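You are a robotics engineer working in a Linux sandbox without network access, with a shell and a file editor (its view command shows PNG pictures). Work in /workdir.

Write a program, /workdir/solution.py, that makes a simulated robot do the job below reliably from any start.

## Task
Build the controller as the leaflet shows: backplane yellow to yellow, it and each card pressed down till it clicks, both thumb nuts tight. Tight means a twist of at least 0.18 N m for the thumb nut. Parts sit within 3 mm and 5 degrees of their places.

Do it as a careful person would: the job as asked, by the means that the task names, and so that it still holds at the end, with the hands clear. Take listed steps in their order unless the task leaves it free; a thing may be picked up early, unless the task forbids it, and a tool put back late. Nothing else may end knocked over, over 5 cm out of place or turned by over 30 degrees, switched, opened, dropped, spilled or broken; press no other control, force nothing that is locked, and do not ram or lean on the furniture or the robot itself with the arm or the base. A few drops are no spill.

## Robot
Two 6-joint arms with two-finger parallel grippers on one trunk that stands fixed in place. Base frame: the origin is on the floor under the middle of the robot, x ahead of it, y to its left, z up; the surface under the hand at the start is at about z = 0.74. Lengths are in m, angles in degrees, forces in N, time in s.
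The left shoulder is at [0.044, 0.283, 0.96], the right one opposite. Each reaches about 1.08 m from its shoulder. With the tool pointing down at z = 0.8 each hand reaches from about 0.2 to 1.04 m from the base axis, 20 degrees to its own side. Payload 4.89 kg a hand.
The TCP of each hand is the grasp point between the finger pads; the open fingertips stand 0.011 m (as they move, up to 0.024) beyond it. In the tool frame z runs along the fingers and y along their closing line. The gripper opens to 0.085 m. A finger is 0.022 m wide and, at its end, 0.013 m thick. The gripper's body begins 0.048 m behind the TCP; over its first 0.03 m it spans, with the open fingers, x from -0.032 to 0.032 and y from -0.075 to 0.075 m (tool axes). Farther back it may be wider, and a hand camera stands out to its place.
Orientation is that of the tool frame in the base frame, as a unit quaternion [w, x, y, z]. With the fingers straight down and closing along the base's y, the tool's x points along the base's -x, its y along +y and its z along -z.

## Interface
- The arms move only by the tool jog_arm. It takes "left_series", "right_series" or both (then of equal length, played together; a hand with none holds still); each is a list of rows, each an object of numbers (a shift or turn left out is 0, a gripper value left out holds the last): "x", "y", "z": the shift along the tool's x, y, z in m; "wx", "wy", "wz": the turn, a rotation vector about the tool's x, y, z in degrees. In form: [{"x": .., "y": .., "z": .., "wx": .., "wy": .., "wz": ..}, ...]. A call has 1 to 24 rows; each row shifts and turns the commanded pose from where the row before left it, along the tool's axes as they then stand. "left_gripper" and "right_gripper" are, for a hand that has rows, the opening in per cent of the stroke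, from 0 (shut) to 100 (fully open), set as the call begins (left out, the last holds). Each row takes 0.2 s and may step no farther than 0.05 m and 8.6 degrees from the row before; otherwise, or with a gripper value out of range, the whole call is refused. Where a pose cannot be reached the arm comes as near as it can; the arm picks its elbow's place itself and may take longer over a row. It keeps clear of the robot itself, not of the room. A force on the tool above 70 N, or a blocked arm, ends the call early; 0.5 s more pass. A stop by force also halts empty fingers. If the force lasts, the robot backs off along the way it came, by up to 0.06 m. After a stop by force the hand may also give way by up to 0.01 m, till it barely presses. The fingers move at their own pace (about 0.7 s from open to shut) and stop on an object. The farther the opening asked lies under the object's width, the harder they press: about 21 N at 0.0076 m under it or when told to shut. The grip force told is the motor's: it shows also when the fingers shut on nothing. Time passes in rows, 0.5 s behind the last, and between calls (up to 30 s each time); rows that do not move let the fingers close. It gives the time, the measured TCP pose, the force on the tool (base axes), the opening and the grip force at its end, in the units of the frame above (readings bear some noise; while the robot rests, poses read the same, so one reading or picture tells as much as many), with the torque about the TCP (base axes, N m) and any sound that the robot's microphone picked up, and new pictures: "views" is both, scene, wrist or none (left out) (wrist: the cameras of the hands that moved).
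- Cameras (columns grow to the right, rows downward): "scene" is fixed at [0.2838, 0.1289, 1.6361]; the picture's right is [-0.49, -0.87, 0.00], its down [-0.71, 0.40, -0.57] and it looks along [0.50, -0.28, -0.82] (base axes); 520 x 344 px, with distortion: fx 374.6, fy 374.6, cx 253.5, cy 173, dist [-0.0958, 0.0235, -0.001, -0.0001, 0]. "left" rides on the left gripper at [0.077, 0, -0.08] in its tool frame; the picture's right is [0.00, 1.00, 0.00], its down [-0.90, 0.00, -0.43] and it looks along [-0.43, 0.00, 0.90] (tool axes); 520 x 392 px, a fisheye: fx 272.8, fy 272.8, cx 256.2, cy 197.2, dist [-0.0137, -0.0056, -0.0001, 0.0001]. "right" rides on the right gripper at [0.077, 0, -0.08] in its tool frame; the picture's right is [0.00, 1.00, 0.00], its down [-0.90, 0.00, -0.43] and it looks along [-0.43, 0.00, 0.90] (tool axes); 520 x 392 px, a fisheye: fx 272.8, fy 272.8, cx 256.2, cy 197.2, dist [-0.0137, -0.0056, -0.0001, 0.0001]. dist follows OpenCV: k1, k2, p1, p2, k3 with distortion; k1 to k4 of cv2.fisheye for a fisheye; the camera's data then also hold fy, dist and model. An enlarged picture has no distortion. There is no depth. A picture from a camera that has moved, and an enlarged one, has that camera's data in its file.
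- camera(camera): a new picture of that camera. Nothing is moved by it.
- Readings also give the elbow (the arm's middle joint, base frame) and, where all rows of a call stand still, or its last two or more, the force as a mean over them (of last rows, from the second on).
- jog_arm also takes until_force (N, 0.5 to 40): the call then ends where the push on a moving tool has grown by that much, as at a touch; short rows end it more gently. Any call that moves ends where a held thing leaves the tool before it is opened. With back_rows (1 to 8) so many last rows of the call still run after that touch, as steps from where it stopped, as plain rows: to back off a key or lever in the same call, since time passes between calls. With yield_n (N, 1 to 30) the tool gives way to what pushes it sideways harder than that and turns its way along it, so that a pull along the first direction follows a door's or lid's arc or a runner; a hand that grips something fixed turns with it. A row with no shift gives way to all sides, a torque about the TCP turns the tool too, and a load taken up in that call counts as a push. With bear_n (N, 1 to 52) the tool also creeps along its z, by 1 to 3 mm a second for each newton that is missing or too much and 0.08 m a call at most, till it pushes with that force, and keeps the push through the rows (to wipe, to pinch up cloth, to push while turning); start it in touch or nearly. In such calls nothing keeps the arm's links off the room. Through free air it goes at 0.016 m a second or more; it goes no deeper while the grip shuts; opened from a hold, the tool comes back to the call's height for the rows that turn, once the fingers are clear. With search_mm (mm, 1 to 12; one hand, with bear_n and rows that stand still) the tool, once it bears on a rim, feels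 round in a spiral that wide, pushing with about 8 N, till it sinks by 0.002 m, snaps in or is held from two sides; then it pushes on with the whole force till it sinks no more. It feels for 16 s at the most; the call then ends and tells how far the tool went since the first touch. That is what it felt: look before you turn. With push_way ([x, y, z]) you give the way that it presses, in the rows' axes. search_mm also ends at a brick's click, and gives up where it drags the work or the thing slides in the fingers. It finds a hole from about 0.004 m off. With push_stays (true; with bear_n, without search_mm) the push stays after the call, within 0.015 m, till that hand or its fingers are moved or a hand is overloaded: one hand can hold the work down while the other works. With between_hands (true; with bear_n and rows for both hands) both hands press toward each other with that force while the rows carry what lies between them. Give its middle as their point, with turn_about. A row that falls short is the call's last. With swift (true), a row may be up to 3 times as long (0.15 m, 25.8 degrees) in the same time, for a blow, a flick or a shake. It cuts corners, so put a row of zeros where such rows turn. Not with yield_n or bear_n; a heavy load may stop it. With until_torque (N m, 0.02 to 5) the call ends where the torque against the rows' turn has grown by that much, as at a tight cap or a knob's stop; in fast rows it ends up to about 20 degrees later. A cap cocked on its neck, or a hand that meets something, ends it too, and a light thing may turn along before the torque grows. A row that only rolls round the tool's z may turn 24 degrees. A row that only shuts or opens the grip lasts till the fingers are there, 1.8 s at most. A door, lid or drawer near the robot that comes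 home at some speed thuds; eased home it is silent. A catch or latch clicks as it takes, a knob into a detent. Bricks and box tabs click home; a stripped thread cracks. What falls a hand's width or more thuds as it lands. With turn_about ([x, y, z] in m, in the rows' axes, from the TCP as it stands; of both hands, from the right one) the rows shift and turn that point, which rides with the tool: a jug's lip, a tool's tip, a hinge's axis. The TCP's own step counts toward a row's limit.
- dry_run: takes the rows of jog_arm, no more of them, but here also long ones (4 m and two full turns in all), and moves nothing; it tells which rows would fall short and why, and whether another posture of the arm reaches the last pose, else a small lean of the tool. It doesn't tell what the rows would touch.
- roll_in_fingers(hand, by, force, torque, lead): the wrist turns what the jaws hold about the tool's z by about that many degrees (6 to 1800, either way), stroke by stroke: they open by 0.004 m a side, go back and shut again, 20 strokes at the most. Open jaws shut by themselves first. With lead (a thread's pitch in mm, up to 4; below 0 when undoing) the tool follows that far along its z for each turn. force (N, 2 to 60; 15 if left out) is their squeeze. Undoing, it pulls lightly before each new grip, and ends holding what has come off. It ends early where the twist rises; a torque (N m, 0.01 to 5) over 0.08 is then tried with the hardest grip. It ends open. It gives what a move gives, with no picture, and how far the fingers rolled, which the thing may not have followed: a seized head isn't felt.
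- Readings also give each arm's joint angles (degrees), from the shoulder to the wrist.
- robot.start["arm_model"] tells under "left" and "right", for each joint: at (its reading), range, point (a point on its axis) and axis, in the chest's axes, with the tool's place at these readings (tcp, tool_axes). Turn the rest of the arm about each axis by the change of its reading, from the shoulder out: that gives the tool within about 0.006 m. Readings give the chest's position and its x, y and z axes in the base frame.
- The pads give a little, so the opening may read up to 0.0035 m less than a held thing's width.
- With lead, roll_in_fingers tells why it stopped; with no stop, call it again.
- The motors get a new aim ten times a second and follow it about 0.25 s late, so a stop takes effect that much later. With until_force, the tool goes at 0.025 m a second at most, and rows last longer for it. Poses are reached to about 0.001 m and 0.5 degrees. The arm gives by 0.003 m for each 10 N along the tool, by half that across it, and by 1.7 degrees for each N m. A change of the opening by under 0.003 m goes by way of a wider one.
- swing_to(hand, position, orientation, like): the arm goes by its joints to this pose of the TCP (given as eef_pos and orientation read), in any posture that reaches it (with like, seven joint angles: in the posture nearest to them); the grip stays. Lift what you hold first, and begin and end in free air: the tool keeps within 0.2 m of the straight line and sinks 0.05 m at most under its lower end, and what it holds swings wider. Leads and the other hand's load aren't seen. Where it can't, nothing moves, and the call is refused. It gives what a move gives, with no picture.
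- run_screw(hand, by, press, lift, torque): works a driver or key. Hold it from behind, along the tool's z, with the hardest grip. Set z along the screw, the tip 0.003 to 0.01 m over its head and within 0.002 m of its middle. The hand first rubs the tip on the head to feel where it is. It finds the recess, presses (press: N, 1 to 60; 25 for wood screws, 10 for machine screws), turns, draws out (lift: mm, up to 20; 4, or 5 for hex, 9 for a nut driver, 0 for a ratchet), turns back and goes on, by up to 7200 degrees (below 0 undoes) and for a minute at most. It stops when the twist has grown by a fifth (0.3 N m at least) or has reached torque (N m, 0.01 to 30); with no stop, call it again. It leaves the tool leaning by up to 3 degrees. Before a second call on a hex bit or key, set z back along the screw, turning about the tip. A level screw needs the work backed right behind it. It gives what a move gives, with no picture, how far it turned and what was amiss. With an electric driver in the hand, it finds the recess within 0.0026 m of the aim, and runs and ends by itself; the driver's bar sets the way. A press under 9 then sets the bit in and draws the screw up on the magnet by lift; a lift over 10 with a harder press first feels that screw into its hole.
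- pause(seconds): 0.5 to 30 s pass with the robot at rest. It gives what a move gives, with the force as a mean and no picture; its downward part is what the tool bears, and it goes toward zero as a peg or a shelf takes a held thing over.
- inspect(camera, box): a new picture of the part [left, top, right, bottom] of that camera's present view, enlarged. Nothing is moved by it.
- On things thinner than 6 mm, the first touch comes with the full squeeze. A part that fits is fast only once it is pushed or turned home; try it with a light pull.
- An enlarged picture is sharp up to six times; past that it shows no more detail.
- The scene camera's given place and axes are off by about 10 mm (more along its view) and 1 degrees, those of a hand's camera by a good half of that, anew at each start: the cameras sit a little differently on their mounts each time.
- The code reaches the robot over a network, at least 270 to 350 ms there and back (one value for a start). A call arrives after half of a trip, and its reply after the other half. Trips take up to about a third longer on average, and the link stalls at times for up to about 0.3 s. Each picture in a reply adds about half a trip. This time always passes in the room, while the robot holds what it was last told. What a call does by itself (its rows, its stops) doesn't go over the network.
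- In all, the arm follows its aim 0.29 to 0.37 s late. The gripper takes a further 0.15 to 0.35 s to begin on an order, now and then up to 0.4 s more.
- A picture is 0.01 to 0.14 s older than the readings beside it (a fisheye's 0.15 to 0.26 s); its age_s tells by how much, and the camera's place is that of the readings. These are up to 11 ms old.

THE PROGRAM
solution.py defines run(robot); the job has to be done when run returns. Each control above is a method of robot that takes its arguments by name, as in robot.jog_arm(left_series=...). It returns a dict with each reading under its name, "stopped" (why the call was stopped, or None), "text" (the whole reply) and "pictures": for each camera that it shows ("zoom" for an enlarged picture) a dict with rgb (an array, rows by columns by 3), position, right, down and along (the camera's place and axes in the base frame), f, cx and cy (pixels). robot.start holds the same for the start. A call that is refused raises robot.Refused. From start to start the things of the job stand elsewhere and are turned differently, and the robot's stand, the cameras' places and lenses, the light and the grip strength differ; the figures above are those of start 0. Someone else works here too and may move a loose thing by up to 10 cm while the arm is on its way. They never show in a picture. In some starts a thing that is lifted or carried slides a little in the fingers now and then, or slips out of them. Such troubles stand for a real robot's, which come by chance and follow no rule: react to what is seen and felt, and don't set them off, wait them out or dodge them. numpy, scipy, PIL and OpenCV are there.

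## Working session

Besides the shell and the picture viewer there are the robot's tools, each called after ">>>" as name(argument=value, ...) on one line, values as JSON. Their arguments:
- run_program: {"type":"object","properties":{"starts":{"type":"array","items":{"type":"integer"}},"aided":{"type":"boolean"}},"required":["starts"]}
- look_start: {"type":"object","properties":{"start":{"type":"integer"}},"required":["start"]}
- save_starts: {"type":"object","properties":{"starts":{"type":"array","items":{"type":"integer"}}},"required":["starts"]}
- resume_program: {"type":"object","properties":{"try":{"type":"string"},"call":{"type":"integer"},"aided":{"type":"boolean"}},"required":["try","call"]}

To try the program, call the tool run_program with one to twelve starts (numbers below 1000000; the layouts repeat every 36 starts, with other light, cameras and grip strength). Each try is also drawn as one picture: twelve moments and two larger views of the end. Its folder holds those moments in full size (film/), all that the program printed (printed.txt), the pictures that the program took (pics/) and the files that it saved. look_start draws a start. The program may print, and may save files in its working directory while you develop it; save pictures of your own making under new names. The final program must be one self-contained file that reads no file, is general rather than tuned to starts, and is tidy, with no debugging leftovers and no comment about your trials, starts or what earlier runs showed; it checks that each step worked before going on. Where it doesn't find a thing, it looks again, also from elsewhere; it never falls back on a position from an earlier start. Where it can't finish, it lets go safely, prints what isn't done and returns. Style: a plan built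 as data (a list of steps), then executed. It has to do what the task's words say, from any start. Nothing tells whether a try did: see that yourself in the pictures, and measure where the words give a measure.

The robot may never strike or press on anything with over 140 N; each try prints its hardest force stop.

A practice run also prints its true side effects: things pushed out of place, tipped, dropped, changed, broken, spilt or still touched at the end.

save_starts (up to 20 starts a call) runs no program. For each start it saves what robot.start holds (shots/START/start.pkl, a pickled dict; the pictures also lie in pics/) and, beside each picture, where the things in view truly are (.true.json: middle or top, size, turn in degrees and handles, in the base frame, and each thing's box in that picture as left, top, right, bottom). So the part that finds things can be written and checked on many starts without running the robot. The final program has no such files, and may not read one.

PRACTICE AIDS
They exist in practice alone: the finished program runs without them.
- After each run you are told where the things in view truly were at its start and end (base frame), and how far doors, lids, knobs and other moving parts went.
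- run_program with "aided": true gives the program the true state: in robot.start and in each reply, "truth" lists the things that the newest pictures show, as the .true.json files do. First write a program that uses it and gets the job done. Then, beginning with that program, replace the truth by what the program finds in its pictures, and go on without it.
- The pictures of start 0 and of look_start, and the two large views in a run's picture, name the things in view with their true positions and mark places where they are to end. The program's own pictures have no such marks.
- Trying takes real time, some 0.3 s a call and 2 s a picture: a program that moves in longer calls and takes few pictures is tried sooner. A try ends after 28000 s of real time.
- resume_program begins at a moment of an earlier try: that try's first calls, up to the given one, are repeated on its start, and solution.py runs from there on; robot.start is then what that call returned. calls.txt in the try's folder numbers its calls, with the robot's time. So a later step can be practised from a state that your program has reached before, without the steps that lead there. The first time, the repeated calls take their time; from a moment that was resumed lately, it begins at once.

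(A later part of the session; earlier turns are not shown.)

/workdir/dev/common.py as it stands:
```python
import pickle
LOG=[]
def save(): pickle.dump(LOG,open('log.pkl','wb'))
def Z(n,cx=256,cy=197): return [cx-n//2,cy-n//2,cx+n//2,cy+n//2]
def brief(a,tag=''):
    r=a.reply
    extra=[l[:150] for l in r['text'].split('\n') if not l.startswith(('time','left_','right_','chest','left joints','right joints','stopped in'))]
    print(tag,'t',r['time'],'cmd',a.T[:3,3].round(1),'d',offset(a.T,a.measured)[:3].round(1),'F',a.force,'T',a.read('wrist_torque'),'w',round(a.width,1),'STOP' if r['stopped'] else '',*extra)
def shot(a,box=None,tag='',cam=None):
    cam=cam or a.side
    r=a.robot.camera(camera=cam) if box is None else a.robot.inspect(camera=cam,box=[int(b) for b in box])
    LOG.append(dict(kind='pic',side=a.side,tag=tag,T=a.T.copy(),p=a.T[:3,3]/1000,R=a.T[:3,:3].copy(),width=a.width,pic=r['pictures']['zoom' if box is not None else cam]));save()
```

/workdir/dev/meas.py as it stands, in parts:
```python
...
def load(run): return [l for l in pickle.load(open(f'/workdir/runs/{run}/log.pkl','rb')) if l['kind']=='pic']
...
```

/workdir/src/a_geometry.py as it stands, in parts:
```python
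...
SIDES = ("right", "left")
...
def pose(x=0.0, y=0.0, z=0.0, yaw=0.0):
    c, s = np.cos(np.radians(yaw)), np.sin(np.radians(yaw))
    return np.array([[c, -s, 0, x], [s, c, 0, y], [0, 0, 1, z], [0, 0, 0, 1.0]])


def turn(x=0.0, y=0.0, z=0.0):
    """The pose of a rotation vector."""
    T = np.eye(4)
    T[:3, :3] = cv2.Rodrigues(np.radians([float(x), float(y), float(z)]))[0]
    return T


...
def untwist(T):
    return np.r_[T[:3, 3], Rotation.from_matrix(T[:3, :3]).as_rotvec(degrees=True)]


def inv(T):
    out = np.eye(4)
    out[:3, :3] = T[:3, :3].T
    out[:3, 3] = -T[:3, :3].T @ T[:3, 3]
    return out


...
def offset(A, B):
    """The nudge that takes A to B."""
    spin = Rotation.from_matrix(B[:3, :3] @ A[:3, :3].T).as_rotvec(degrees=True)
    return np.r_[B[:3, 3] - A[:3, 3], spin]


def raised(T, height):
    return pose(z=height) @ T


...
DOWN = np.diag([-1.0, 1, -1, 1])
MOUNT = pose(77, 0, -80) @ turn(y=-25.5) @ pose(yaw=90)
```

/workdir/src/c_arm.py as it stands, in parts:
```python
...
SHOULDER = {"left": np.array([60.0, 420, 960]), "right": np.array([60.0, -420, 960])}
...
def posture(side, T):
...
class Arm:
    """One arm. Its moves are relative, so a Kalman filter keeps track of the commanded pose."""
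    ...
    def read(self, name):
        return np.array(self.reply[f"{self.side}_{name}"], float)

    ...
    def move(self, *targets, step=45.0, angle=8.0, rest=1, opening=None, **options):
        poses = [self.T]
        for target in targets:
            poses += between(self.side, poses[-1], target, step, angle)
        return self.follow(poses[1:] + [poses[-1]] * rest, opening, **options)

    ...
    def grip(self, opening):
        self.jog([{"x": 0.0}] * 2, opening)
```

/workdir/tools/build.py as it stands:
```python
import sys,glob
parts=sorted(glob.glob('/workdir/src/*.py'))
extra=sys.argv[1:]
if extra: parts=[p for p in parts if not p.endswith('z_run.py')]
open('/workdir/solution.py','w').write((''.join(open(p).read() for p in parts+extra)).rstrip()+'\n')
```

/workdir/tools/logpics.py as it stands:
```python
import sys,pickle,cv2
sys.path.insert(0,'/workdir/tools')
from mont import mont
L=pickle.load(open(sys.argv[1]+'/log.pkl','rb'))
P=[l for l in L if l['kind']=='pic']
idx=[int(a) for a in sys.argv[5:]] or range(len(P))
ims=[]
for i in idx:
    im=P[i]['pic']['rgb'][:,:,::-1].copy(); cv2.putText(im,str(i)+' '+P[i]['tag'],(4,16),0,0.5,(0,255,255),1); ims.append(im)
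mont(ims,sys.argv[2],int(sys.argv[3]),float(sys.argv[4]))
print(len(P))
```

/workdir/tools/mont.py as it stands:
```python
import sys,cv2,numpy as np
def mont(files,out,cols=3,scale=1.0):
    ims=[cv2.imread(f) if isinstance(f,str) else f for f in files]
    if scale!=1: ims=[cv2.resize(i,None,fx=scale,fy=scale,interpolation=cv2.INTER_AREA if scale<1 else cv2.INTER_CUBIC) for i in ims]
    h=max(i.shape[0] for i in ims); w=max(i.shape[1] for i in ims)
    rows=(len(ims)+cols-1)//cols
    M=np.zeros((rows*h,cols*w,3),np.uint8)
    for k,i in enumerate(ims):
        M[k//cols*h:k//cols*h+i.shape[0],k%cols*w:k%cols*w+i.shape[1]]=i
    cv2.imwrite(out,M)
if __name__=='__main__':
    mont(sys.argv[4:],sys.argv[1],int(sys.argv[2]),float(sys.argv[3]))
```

View /workdir/v/a.png

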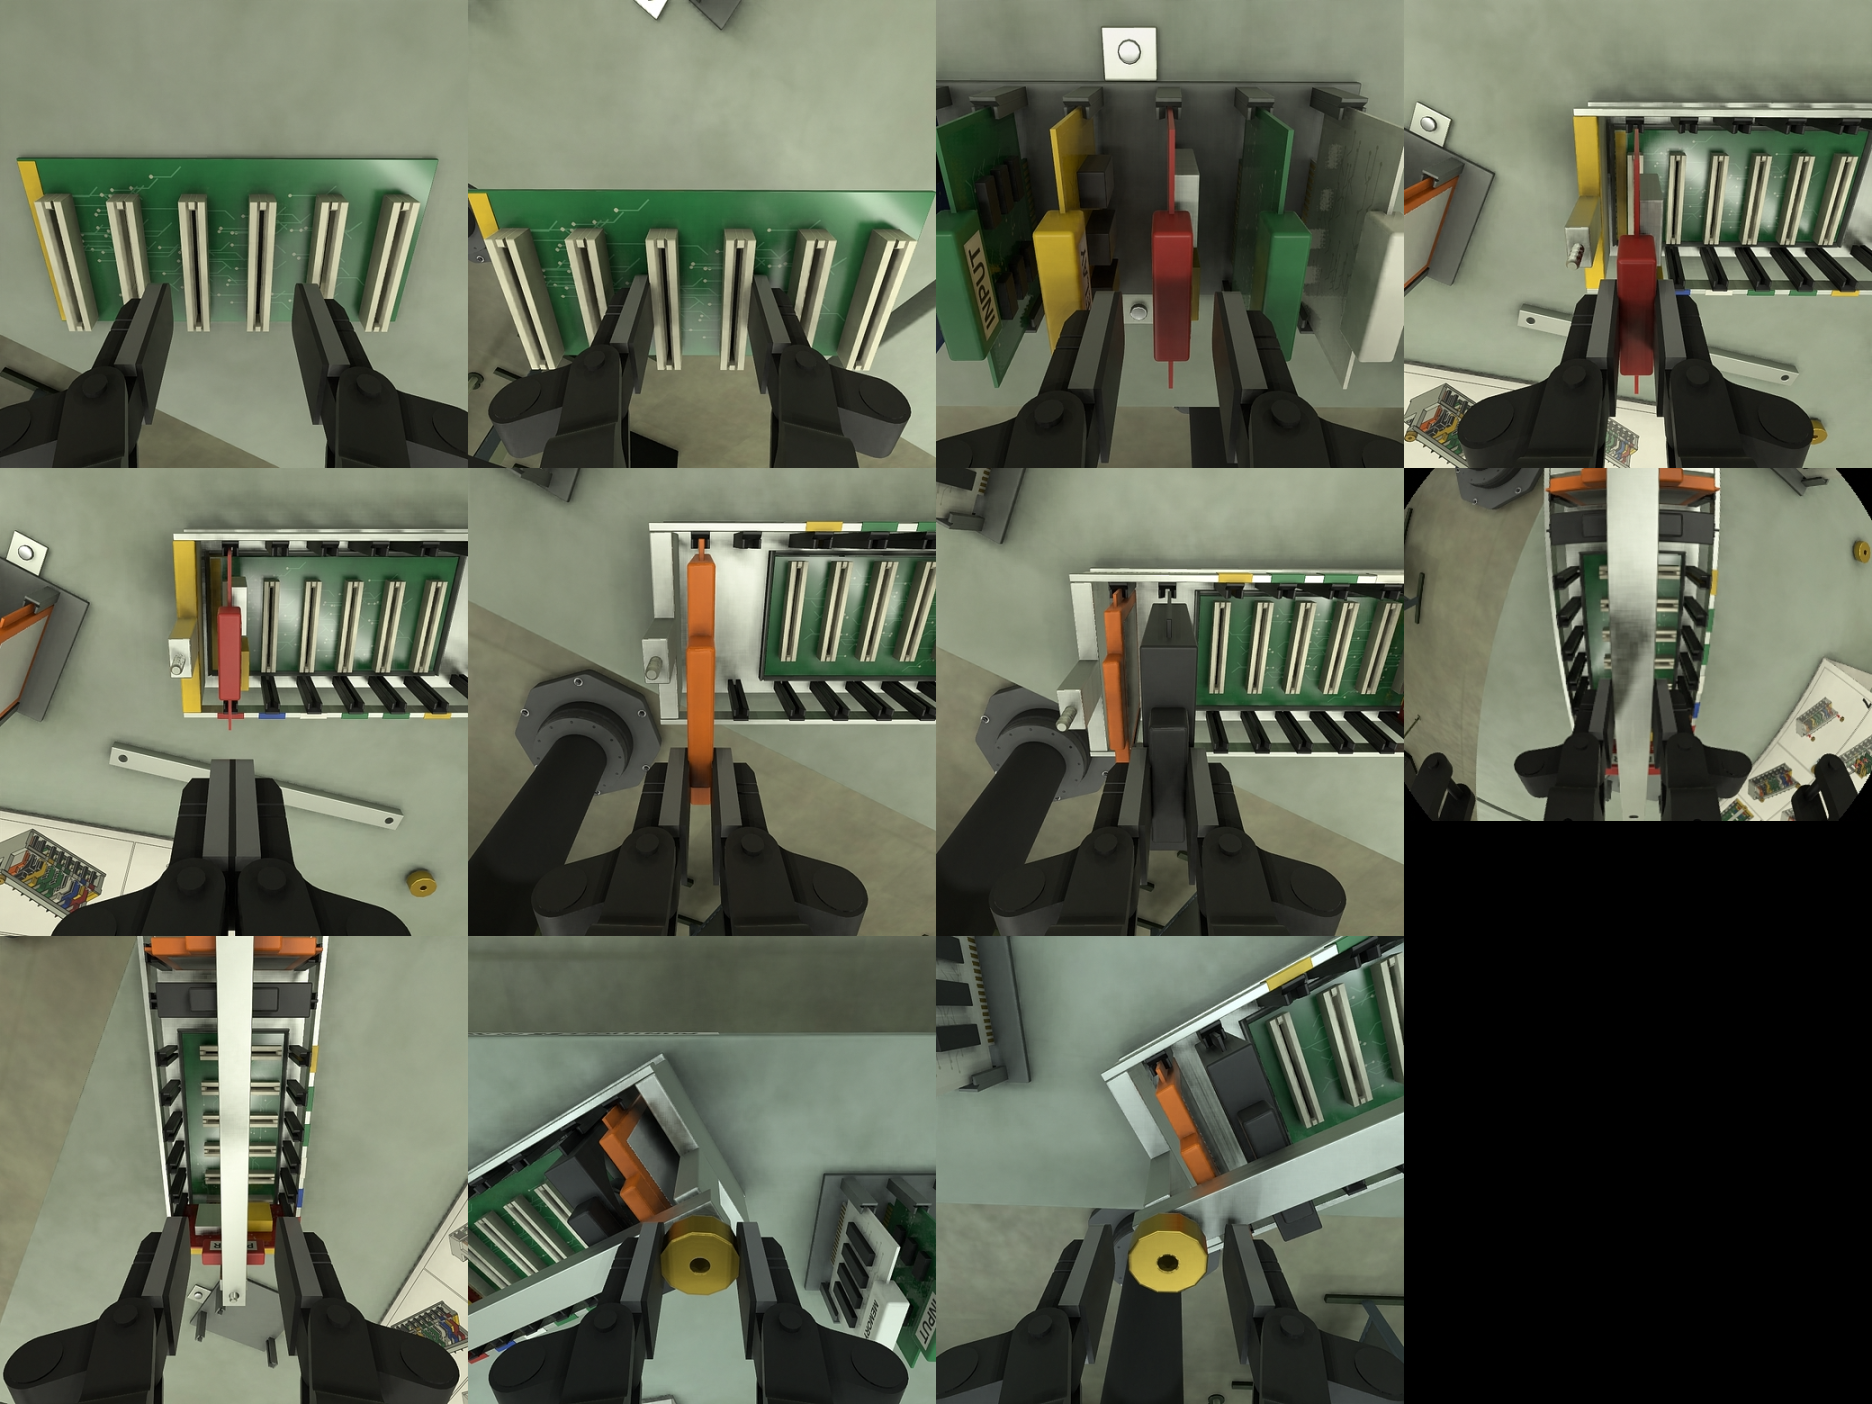

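```bash
cd /workdir && python3 - <<'EOF'
import pickle,json,numpy as np,glob
exec(open('src/a_geometry.py').read())
E=[]
for n in range(36):
    s=pickle.load(open(f'shots/{n}/start.pkl','rb'))
    for side in SIDES:
        w,x,y,z=s[side+'_orientation'];T=pose(*np.array(s[side+'_eef_pos'])*1000);T[:3,:3]=Rotation.from_quat([x,y,z,w]).as_matrix()
        p=s['pictures'][side];C=pose(*p['position']*1000);C[:3,:3]=Rotation.from_matrix(np.c_[p['right'],p['down'],p['along']]).as_matrix()
        T0=T.copy();T0[:3,:3]=DOWN[:3,:3]
        E.append(np.r_[untwist(inv(T@MOUNT)@C),untwist(inv(T0@MOUNT)@C)[3:],p['f'],p['cx'],p['cy'],p['dist']])
E=np.array(E);np.set_printoptions(suppress=True,precision=3,linewidth=160);print(E.mean(0));print(E.std(0));print(E.min(0));print(E.max(0))
print(json.dumps(json.load(open('shots/3/pics/000_right.true.json')))[:1200])
EOF
```

```text
[ -0.17   -0.203   0.688   0.009  -0.023   0.001   0.009  -0.028   0.024 272.8   256.2   197.2    -0.014  -0.006  -0.      0.   ]
[1.007 0.97  0.949 0.08  0.082 0.081 0.046 0.058 0.057 0.    0.    0.    0.    0.    0.    0.   ]
[ -2.588  -3.925  -1.487  -0.178  -0.202  -0.194  -0.107  -0.229  -0.09  272.8   256.2   197.2    -0.014  -0.006  -0.      0.   ]
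[  2.455   2.404   2.867   0.194   0.157   0.185   0.121   0.097   0.185 272.8   256.2   197.2    -0.014  -0.006  -0.      0.   ]
{"time_s": 0.0, "things": [{"name": "card cage", "centre": [0.894, -0.214, 0.799], "size": [0.26, 0.116, 0.118], "yaw": -93.0, "tilt": 0, "foot_top_z": [0.74, 0.858], "box": [249, 273, 373, 339]}, {"name": "fan cassette", "centre": [0.91, -0.505, 0.792], "size": [0.018, 0.1, 0.094], "yaw": -90.0, "tilt": 0, "foot_top_z": [0.745, 0.839], "box": [166, 287, 192, 339]}, {"name": "air filter", "centre": [0.91, -0.455, 0.792], "size": [0.008, 0.1, 0.094], "yaw": -90.0, "tilt": 0, "foot_top_z": [0.745, 0.839], "box": [191, 291, 209, 340]}, {"name": "retaining bar", "centre": [0.741, -0.222, 0.745], "size": [0.27, 0.018, 0.01], "yaw": 107.0, "tilt": 0, "foot_top_z": [0.74, 0.75], "box": [246, 222, 376, 267]}, {"name": "backplane", "centre": [0.758, -0.489, 0.746], "size": [0.168, 0.082, 0.012], "yaw": -81.0, "tilt": 0, "foot_top_z": [0.74, 0.752], "box": [137, 227, 223, 270]}, {"name": "red plug-in card", "centre": [0.79, 0.029, 0.788], "size": [0.018, 0.1, 0.087], "yaw": -90.0, "tilt": 1, "foot_top_z": [0.745, 0.832], "box": [411, 244, 438, 296]}, {"name": "blue plug-in card", "centre": [0.79, 0.134, 0.788], "size": [0.012, 0.1, 0.087], "yaw": -90.0, "tilt": 1, "foot_top_z": [0.745, 0.832
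```

```bash
cd /workdir && cat > /tmp/e4.py <<'EOF'
def truth_of(robot):
    out={}
    t=robot.start['truth']; t=t['things'] if isinstance(t,dict) else t
    for k in t: out.setdefault(k['name'],[]).append(k)
    return out
def vantage(side,target,dist,yaw,aim=8):
    for lean in range(0,50,5):
        d=np.asarray(target)-SHOULDER[side]; h=np.arctan2(d[1],d[0])
        T=turn(lean*np.sin(h),-lean*np.cos(h),0)@pose(yaw=yaw)@DOWN
        ray=(T@MOUNT@turn(x=aim))[:3,2]
        T[:3,3]=np.asarray(target)-ray*dist-(T@MOUNT)[:3,3]
        T[2,3]=max(T[2,3],900)
        if posture(side,T).possible: return T
def run(robot):
    tr=truth_of(robot);LOG.append(dict(kind='truth',truth=tr))
    P=lambda n,i=0: np.array(tr[n][i]['centre'])*1000
    A={s:Arm(robot,s) for s in SIDES};R,L=A['right'],A['left']
    park={'left':pose(520,480,1050)@DOWN,'right':pose(520,-480,1050)@DOWN}
    L.move(park['left'],rest=2);shot(L,Z(340),'fing')
    for y in (-520,-260):
        R.move(pose(790,y,1050)@DOWN,rest=2);shot(R,None,'survey')
    shot(R,[100,20,300,220],'offc');shot(R,[156,192,356,392],'offc')
    bp=P('backplane');bp[2]=745
    for yaw in (0,80,160,-80):
        T=vantage('right',bp,260,yaw)
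        if T is not None: R.move(T,rest=2);shot(R,Z(260),'bp')
    def look(a,p,d,yaw,tag,z=260):
        T=vantage(a.side,p,d,yaw)
        if T is not None: a.move(raised(T,max(0,960-T[2,3])),T,rest=2);shot(a,Z(z),tag);a.move(raised(T,max(0,960-T[2,3])),rest=0)
    st=(P('fan cassette')+P('air filter'))/2
    look(R,st,260,0,'stand');look(R,st,260,60,'stand')
    look(R,P('card cage'),320,20,'cage',300);look(R,P('card cage'),320,90,'cage',300)
    if P('retaining bar')[1]<-50: look(R,P('retaining bar'),300,15,'bar',300)
    for i in range(len(tr['thumb nut'])):
        if P('thumb nut',i)[1]<0: look(R,P('thumb nut',i),220,15,'nut',160)
    R.move(pose(750,-300,1050)@turn(y=-35)@DOWN,rest=2);shot(R,[156,60,356,260],'leaflet')
    R.move(park['right'],rest=2);shot(R,Z(340),'fing')
    R.grip(40);R.grip(40);shot(R,Z(340),'fing')
    for y in (260,0):
        L.move(pose(790,y,1050)@DOWN,rest=2);shot(L,None,'survey')
    rk=(P('white plug-in card')+P('blue plug-in card'))/2
    for yaw in (0,80,-160,-80): look(L,rk,270,yaw,'rack',300)
    look(L,P('card cage'),320,-30,'cage',300)
    if P('retaining bar')[1]>=-50: look(L,P('retaining bar'),300,-15,'bar',300)
    for i in range(len(tr['thumb nut'])):
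        if P('thumb nut',i)[1]>=0: look(L,P('thumb nut',i),220,-15,'nut',160)
    L.move(park['left'],rest=2,opening=40);shot(L,Z(340),'fing')
EOF
python3 tools/build.py dev/common.py /tmp/e4.py; cp /tmp/e4.py dev/e4.py
```

```text
(no output)
```

>>> run_program(starts=[2,5,7,12], aided=true)

```text
start 2: the program ran to its end; ended at 120 s after 64 calls; force stops 0; side effects: none; picture: runs/020_start2/film.png
truly, at the start (base frame, m): card cage middle [0.923, -0.123, 0.799], turned 163.0 degrees; fan cassette middle [0.96, -0.355, 0.792], turned -90.0 degrees; air filter middle [0.96, -0.305, 0.792], turned -90.0 degrees; retaining bar middle [0.729, -0.056, 0.745], turned 91.0 degrees; backplane middle [0.85, -0.498, 0.746], turned -86.0 degrees; red plug-in card middle [0.84, 0.179, 0.788], turned -90.0 degrees; blue plug-in card middle [0.84, 0.284, 0.788], turned -90.0 degrees; white plug-in card middle [0.84, 0.114, 0.788], turned -90.0 degrees; green plug-in card middle [0.84, 0.25, 0.788], turned -90.0 degrees; green plug-in card middle [0.84, 0.148, 0.788], turned -90.0 degrees; yellow plug-in card middle [0.84, 0.214, 0.788], turned -90.0 degrees; thumb nut middle [0.944, 0.054, 0.747], turned -31.0 degrees; thumb nut middle [0.753, 0.265, 0.747], turned 88.0 degrees
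truly, at the end (base frame, m): card cage middle [0.923, -0.123, 0.799], turned 163.0 degrees; fan cassette middle [0.96, -0.355, 0.792], turned -90.0 degrees; air filter middle [0.96, -0.305, 0.792], turned -90.0 degrees; retaining bar middle [0.729, -0.056, 0.745], turned 91.0 degrees; backplane middle [0.85, -0.498, 0.746], turned -86.0 degrees; red plug-in card middle [0.84, 0.179, 0.788], turned -90.0 degrees; blue plug-in card middle [0.84, 0.284, 0.788], turned -90.0 degrees; white plug-in card middle [0.84, 0.114, 0.788], turned -90.0 degrees; green plug-in card middle [0.84, 0.25, 0.788], turned -90.0 degrees; green plug-in card middle [0.84, 0.148, 0.788], turned -90.0 degrees; yellow plug-in card middle [0.84, 0.214, 0.788], turned -90.0 degrees; thumb nut middle [0.944, 0.054, 0.747], turned -31.0 degrees; thumb nut middle [0.753, 0.265, 0.747], turned 88.0 degrees

start 5: the program ran to its end; ended at 121 s after 64 calls; force stops 0; side effects: none; picture: runs/020_start5/film.png
truly, at the start (base frame, m): card cage middle [0.726, -0.148, 0.799], turned -102.0 degrees; fan cassette middle [0.86, -0.405, 0.792], turned -90.0 degrees; air filter middle [0.86, -0.355, 0.792], turned -90.0 degrees; retaining bar middle [0.893, -0.1, 0.745], turned 96.0 degrees; backplane middle [0.697, -0.446, 0.746], turned -64.0 degrees; red plug-in card middle [0.74, 0.129, 0.788], turned -90.0 degrees; blue plug-in card middle [0.74, 0.234, 0.788], turned -90.0 degrees; white plug-in card middle [0.74, 0.064, 0.788], turned -90.0 degrees; green plug-in card middle [0.74, 0.2, 0.788], turned -90.0 degrees; green plug-in card middle [0.74, 0.098, 0.788], turned -90.0 degrees; yellow plug-in card middle [0.74, 0.164, 0.788], turned -90.0 degrees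; thumb nut middle [0.939, 0.246, 0.747], turned -172.0 degrees; thumb nut middle [0.901, -0.279, 0.747], turned 177.0 degrees
truly, at the end (base frame, m): card cage middle [0.726, -0.148, 0.799], turned -102.0 degrees; fan cassette middle [0.86, -0.405, 0.792], turned -90.0 degrees; air filter middle [0.86, -0.355, 0.792], turned -90.0 degrees; retaining bar middle [0.893, -0.1, 0.745], turned 96.0 degrees; backplane middle [0.697, -0.446, 0.746], turned -64.0 degrees; red plug-in card middle [0.74, 0.129, 0.788], turned -90.0 degrees; blue plug-in card middle [0.74, 0.234, 0.788], turned -90.0 degrees; white plug-in card middle [0.74, 0.064, 0.788], turned -90.0 degrees; green plug-in card middle [0.74, 0.2, 0.788], turned -90.0 degrees; green plug-in card middle [0.74, 0.098, 0.788], turned -90.0 degrees; yellow plug-in card middle [0.74, 0.164, 0.788], turned -90.0 degrees; thumb nut middle [0.939, 0.246, 0.747], turned -172.0 degrees; thumb nut middle [0.901, -0.279, 0.747], turned 177.0 degrees

start 7: the program ran to its end; ended at 116 s after 64 calls; force stops 0; side effects: none; picture: runs/020_start7/film.png
truly, at the start (base frame, m): card cage middle [0.843, -0.166, 0.799], turned 11.0 degrees; fan cassette middle [0.86, -0.355, 0.792], turned -90.0 degrees; air filter middle [0.86, -0.305, 0.792], turned -90.0 degrees; retaining bar middle [0.936, 0.166, 0.745], turned 100.0 degrees; backplane middle [0.747, -0.492, 0.746], turned -89.0 degrees; red plug-in card middle [0.74, 0.179, 0.788], turned -90.0 degrees; blue plug-in card middle [0.74, 0.284, 0.788], turned -90.0 degrees; white plug-in card middle [0.74, 0.114, 0.788], turned -90.0 degrees; green plug-in card middle [0.74, 0.25, 0.788], turned -90.0 degrees; green plug-in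 card middle [0.74, 0.148, 0.788], turned -90.0 degrees; yellow plug-in card middle [0.74, 0.214, 0.788], turned -90.0 degrees; thumb nut middle [0.758, 0.042, 0.747], turned -109.0 degrees; thumb nut middle [0.652, 0.037, 0.747], turned -133.0 degrees
truly, at the end (base frame, m): card cage middle [0.843, -0.166, 0.799], turned 11.0 degrees; fan cassette middle [0.86, -0.355, 0.792], turned -90.0 degrees; air filter middle [0.86, -0.305, 0.792], turned -90.0 degrees; retaining bar middle [0.936, 0.166, 0.745], turned 100.0 degrees; backplane middle [0.747, -0.492, 0.746], turned -89.0 degrees; red plug-in card middle [0.74, 0.179, 0.788], turned -90.0 degrees; blue plug-in card middle [0.74, 0.284, 0.788], turned -90.0 degrees; white plug-in card middle [0.74, 0.114, 0.788], turned -90.0 degrees; green plug-in card middle [0.74, 0.25, 0.788], turned -90.0 degrees; green plug-in card middle [0.74, 0.148, 0.788], turned -90.0 degrees; yellow plug-in card middle [0.74, 0.214, 0.788], turned -90.0 degrees; thumb nut middle [0.758, 0.042, 0.747], turned -109.0 degrees; thumb nut middle [0.652, 0.037, 0.747], turned -133.0 degrees

start 12: the program ran to its end; ended at 113 s after 64 calls; force stops 0; side effects: none; picture: runs/020_start12/film.png
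truly, at the start (base frame, m): card cage middle [0.79, -0.281, 0.799], turned 93.0 degrees; fan cassette middle [0.96, -0.505, 0.792], turned -90.0 degrees; air filter middle [0.96, -0.455, 0.792], turned -90.0 degrees; retaining bar middle [0.96, -0.147, 0.745], turned 97.0 degrees; backplane middle [0.788, -0.526, 0.746], turned 19.0 degrees; red plug-in card middle [0.84, 0.029, 0.788], turned -90.0 degrees; blue plug-in card middle [0.84, 0.134, 0.788], turned -90.0 degrees; white plug-in card middle [0.84, -0.036, 0.788], turned -90.0 degrees; green plug-in card middle [0.84, 0.1, 0.788], turned -90.0 degrees; green plug-in card middle [0.84, -0.002, 0.788], turned -90.0 degrees; yellow plug-in card middle [0.84, 0.064, 0.788], turned -90.0 degrees; thumb nut middle [1.018, -0.053, 0.747], turned 3.0 degrees; thumb nut middle [0.726, 0.177, 0.747], turned 119.0 degrees
truly, at the end (base frame, m): card cage middle [0.79, -0.281, 0.799], turned 93.0 degrees; fan cassette middle [0.96, -0.505, 0.792], turned -90.0 degrees; air filter middle [0.96, -0.455, 0.792], turned -90.0 degrees; retaining bar middle [0.96, -0.147, 0.745], turned 97.0 degrees; backplane middle [0.788, -0.526, 0.746], turned 19.0 degrees; red plug-in card middle [0.84, 0.029, 0.788], turned -90.0 degrees; blue plug-in card middle [0.84, 0.134, 0.788], turned -90.0 degrees; white plug-in card middle [0.84, -0.036, 0.788], turned -90.0 degrees; green plug-in card middle [0.84, 0.1, 0.788], turned -90.0 degrees; green plug-in card middle [0.84, -0.002, 0.788], turned -90.0 degrees; yellow plug-in card middle [0.84, 0.064, 0.788], turned -90.0 degrees; thumb nut middle [1.018, -0.053, 0.747], turned 3.0 degrees; thumb nut middle [0.726, 0.177, 0.747], turned 119.0 degrees
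```

```bash
cd /workdir; ls -lt --time-style=full-iso runs/*/log.pkl | head -5
```

```text
-rw-r--r-- 1 agent agent 20313482 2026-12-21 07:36:13.263999812 +0000 runs/020_start2/log.pkl
-rw-r--r-- 1 agent agent 20313482 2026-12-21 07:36:09.819999607 +0000 runs/020_start5/log.pkl
-rw-r--r-- 1 agent agent 20313482 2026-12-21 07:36:04.623999299 +0000 runs/020_start12/log.pkl
-rw-r--r-- 1 agent agent 20313482 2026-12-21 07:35:57.675998886 +0000 runs/020_start7/log.pkl
-rw-r--r-- 1 agent agent   812115 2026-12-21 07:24:00.306231791 +0000 runs/019_start0/log.pkl
```

```bash
cd /workdir && python3 tools/logpics.py runs/020_start5 v/a.png 6 0.62; python3 - <<'EOF'
import pickle,numpy as np
np.set_printoptions(suppress=True,precision=4,linewidth=160)
L=[l for l in pickle.load(open('/workdir/runs/020_start5/log.pkl','rb')) if l['kind']=='pic']
for i in (0,2,3,4):print({k:(v if k!='rgb' else v.shape) for k,v in L[i]['pic'].items()})
EOF
```

```text
26
{'position': array([0.4457, 0.4817, 1.1306]), 'right': array([0.0012, 1.    , 0.0002]), 'down': array([ 0.9021, -0.0011,  0.4316]), 'along': array([ 0.4316, -0.0003, -0.9021]), 'f': 295.1, 'cx': 260.2, 'cy': 260.2, 'age_s': 0.171, 'rgb': (520, 520, 3)}
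{'position': array([ 0.7118, -0.2575,  1.131 ]), 'right': array([0.0003, 1.    , 0.001 ]), 'down': array([ 0.9024, -0.0007,  0.4308]), 'along': array([ 0.4308,  0.0008, -0.9024]), 'f': 272.8, 'cx': 256.2, 'cy': 197.2, 'fy': 272.8, 'dist': array([-0.0137, -0.0056, -0.0001,  0.0001]), 'model': 'fisheye', 'age_s': 0.181, 'rgb': (392, 520, 3)}
{'position': array([ 0.7118, -0.2576,  1.131 ]), 'right': array([0.0003, 1.    , 0.0009]), 'down': array([ 0.9024, -0.0007,  0.4308]), 'along': array([ 0.4308,  0.0006, -0.9024]), 'f': 520.6, 'cx': 417.2, 'cy': 470.3, 'age_s': 0.165, 'rgb': (520, 520, 3)}
{'position': array([ 0.7118, -0.2575,  1.1309]), 'right': array([0.0003, 1.    , 0.0009]), 'down': array([ 0.9024, -0.0006,  0.4308]), 'along': array([ 0.4308,  0.0006, -0.9024]), 'f': 539.9, 'cx': 260.3, 'cy': 11.8, 'age_s': 0.168, 'rgb': (520, 520, 3)}
```

View /workdir/v/a.png

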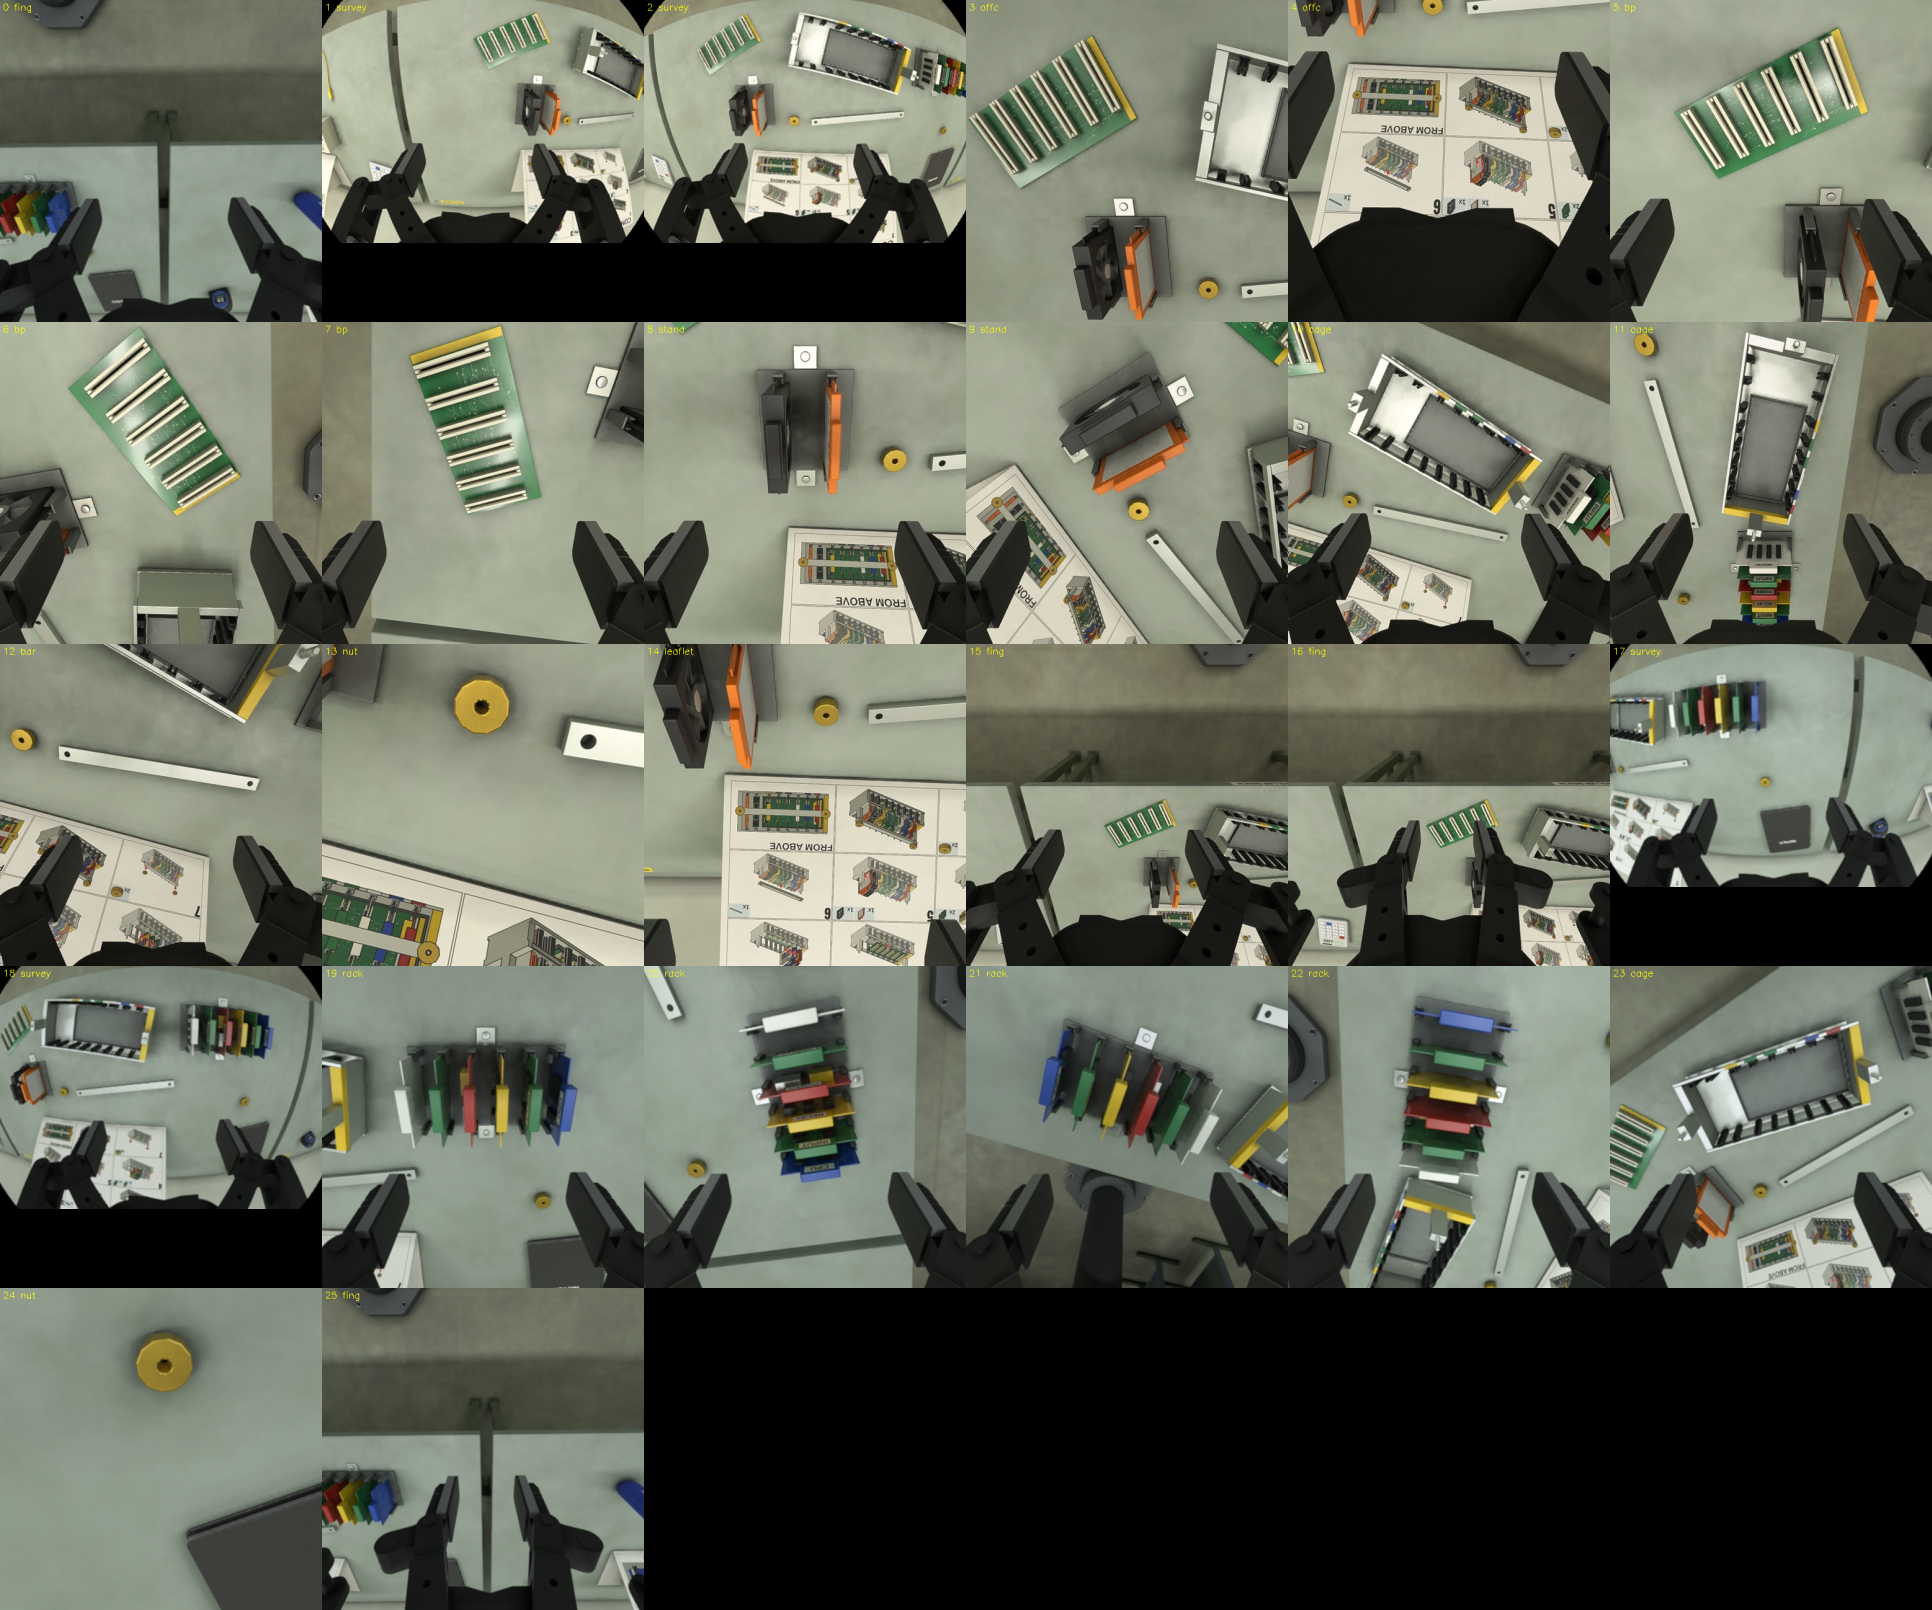

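```bash
cd /workdir && python3 - <<'EOF'
import pickle,numpy as np
exec(open('src/a_geometry.py').read())
np.set_printoptions(suppress=True,precision=2,linewidth=160)
allE=[]
for st in (5,2,7,12):
    L=[l for l in pickle.load(open(f'/workdir/runs/020_start{st}/log.pkl','rb')) if l['kind']=='pic']
    for l in L:
        p=l['pic'];C=pose(*p['position']*1000);C[:3,:3]=Rotation.from_matrix(np.c_[p['right'],p['down'],p['along']]).as_matrix()
        e=offset(l['T'],C@inv(MOUNT));allE.append(e)
        if st==5:print(l['side'],l['tag'],e,round(l['width'],2))
print(np.mean(allE,0),np.std(allE,0))
EOF
```

```text
left fing [ 1.88  0.76 -0.55 -0.09 -0.13  0.01] 85.2
right survey [ 0.15 -0.57 -0.1  -0.02  0.02  0.06] 85.3
right survey [-0.83  1.5   1.04  0.05 -0.06 -0.08] 85.3
right offc [-0.83  1.39  1.04  0.04 -0.06 -0.08] 85.3
right offc [-0.83  1.49  0.94  0.04 -0.06 -0.08] 85.3
right bp [-0.27 -1.19  0.58 -0.07  0.02 -0.08] 85.3
right bp [-0.66  0.35  2.26  0.09  0.   -0.2 ] 85.3
right bp [ 0.3  -1.01  0.14 -0.08 -0.25  0.07] 85.3
right stand [-0.1  -0.89  1.   -0.02  0.08 -0.23] 85.3
right stand [-2.96  0.84  0.24  0.04 -0.09  0.06] 85.3
right cage [-2.53  0.41  1.34  0.21  0.02 -0.  ] 85.3
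right cage [-1.45  0.09  1.17 -0.24  0.05 -0.04] 85.3
right bar [-1.92 -0.54  0.08 -0.14  0.   -0.06] 85.3
right nut [ 0.2   0.82  0.91 -0.09 -0.03 -0.1 ] 85.3
right leaflet [ 0.17  0.45  0.07 -0.18  0.12  0.13] 85.3
right fing [-1.11  0.08 -0.69  0.17 -0.1  -0.  ] 85.3
right fing [-1.1   0.07 -0.68  0.17 -0.1  -0.01] 39.9
left survey [-1.06 -0.21  0.56 -0.05 -0.03 -0.06] 85.2
left survey [ 0.44 -1.33  0.39 -0.05  0.01 -0.04] 85.2
left rack [-0.55  0.5  -0.88  0.03 -0.05  0.05] 85.2
left rack [ 0.45  0.34 -0.25 -0.03 -0.11 -0.07] 85.2
left rack [-0.18  0.02 -1.51  0.06 -0.28 -0.13] 85.2
left rack [-0.85 -0.74  0.27  0.12 -0.23 -0.17] 85.2
left cage [ 1.74 -0.91 -0.72 -0.02 -0.06  0.05] 85.2
left nut [-0.98  0.87  1.87  0.06  0.   -0.26] 85.2
left fing [-0.52 -0.2  -3.02  0.08 -0.24 -0.07] 39.4
[ 0.06  0.07  0.01 -0.02  0.01 -0.  ] [1.27 1.02 1.17 0.11 0.12 0.13]
```

```bash
cd /workdir && python3 - <<'EOF'
import pickle,sys,cv2
sys.path.insert(0,'tools')
from mont import mont
ims=[]
for st,idx in ((5,[15,16]),(2,[15,16])):
    L=[l for l in pickle.load(open(f'runs/020_start{st}/log.pkl','rb')) if l['kind']=='pic']
    L=[l for l in L if l['tag']=='fing' and l['side']=='right']
    for l in L:
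        im=l['pic']['rgb'][260:520,:,::-1].astype('float32');ims.append((255*(im/255)**0.55).astype('uint8'))
L=[l for l in pickle.load(open(f'runs/009_start0/log.pkl','rb')) if l['kind']=='pic']
for l in L[:2]:
        im=l['pic']['rgb'][260:520,:,::-1].astype('float32');ims.append((255*(im/255)**0.55).astype('uint8'))
mont(ims,'v/a.png',2,1.8)
EOF
```

```text
(no output)
```

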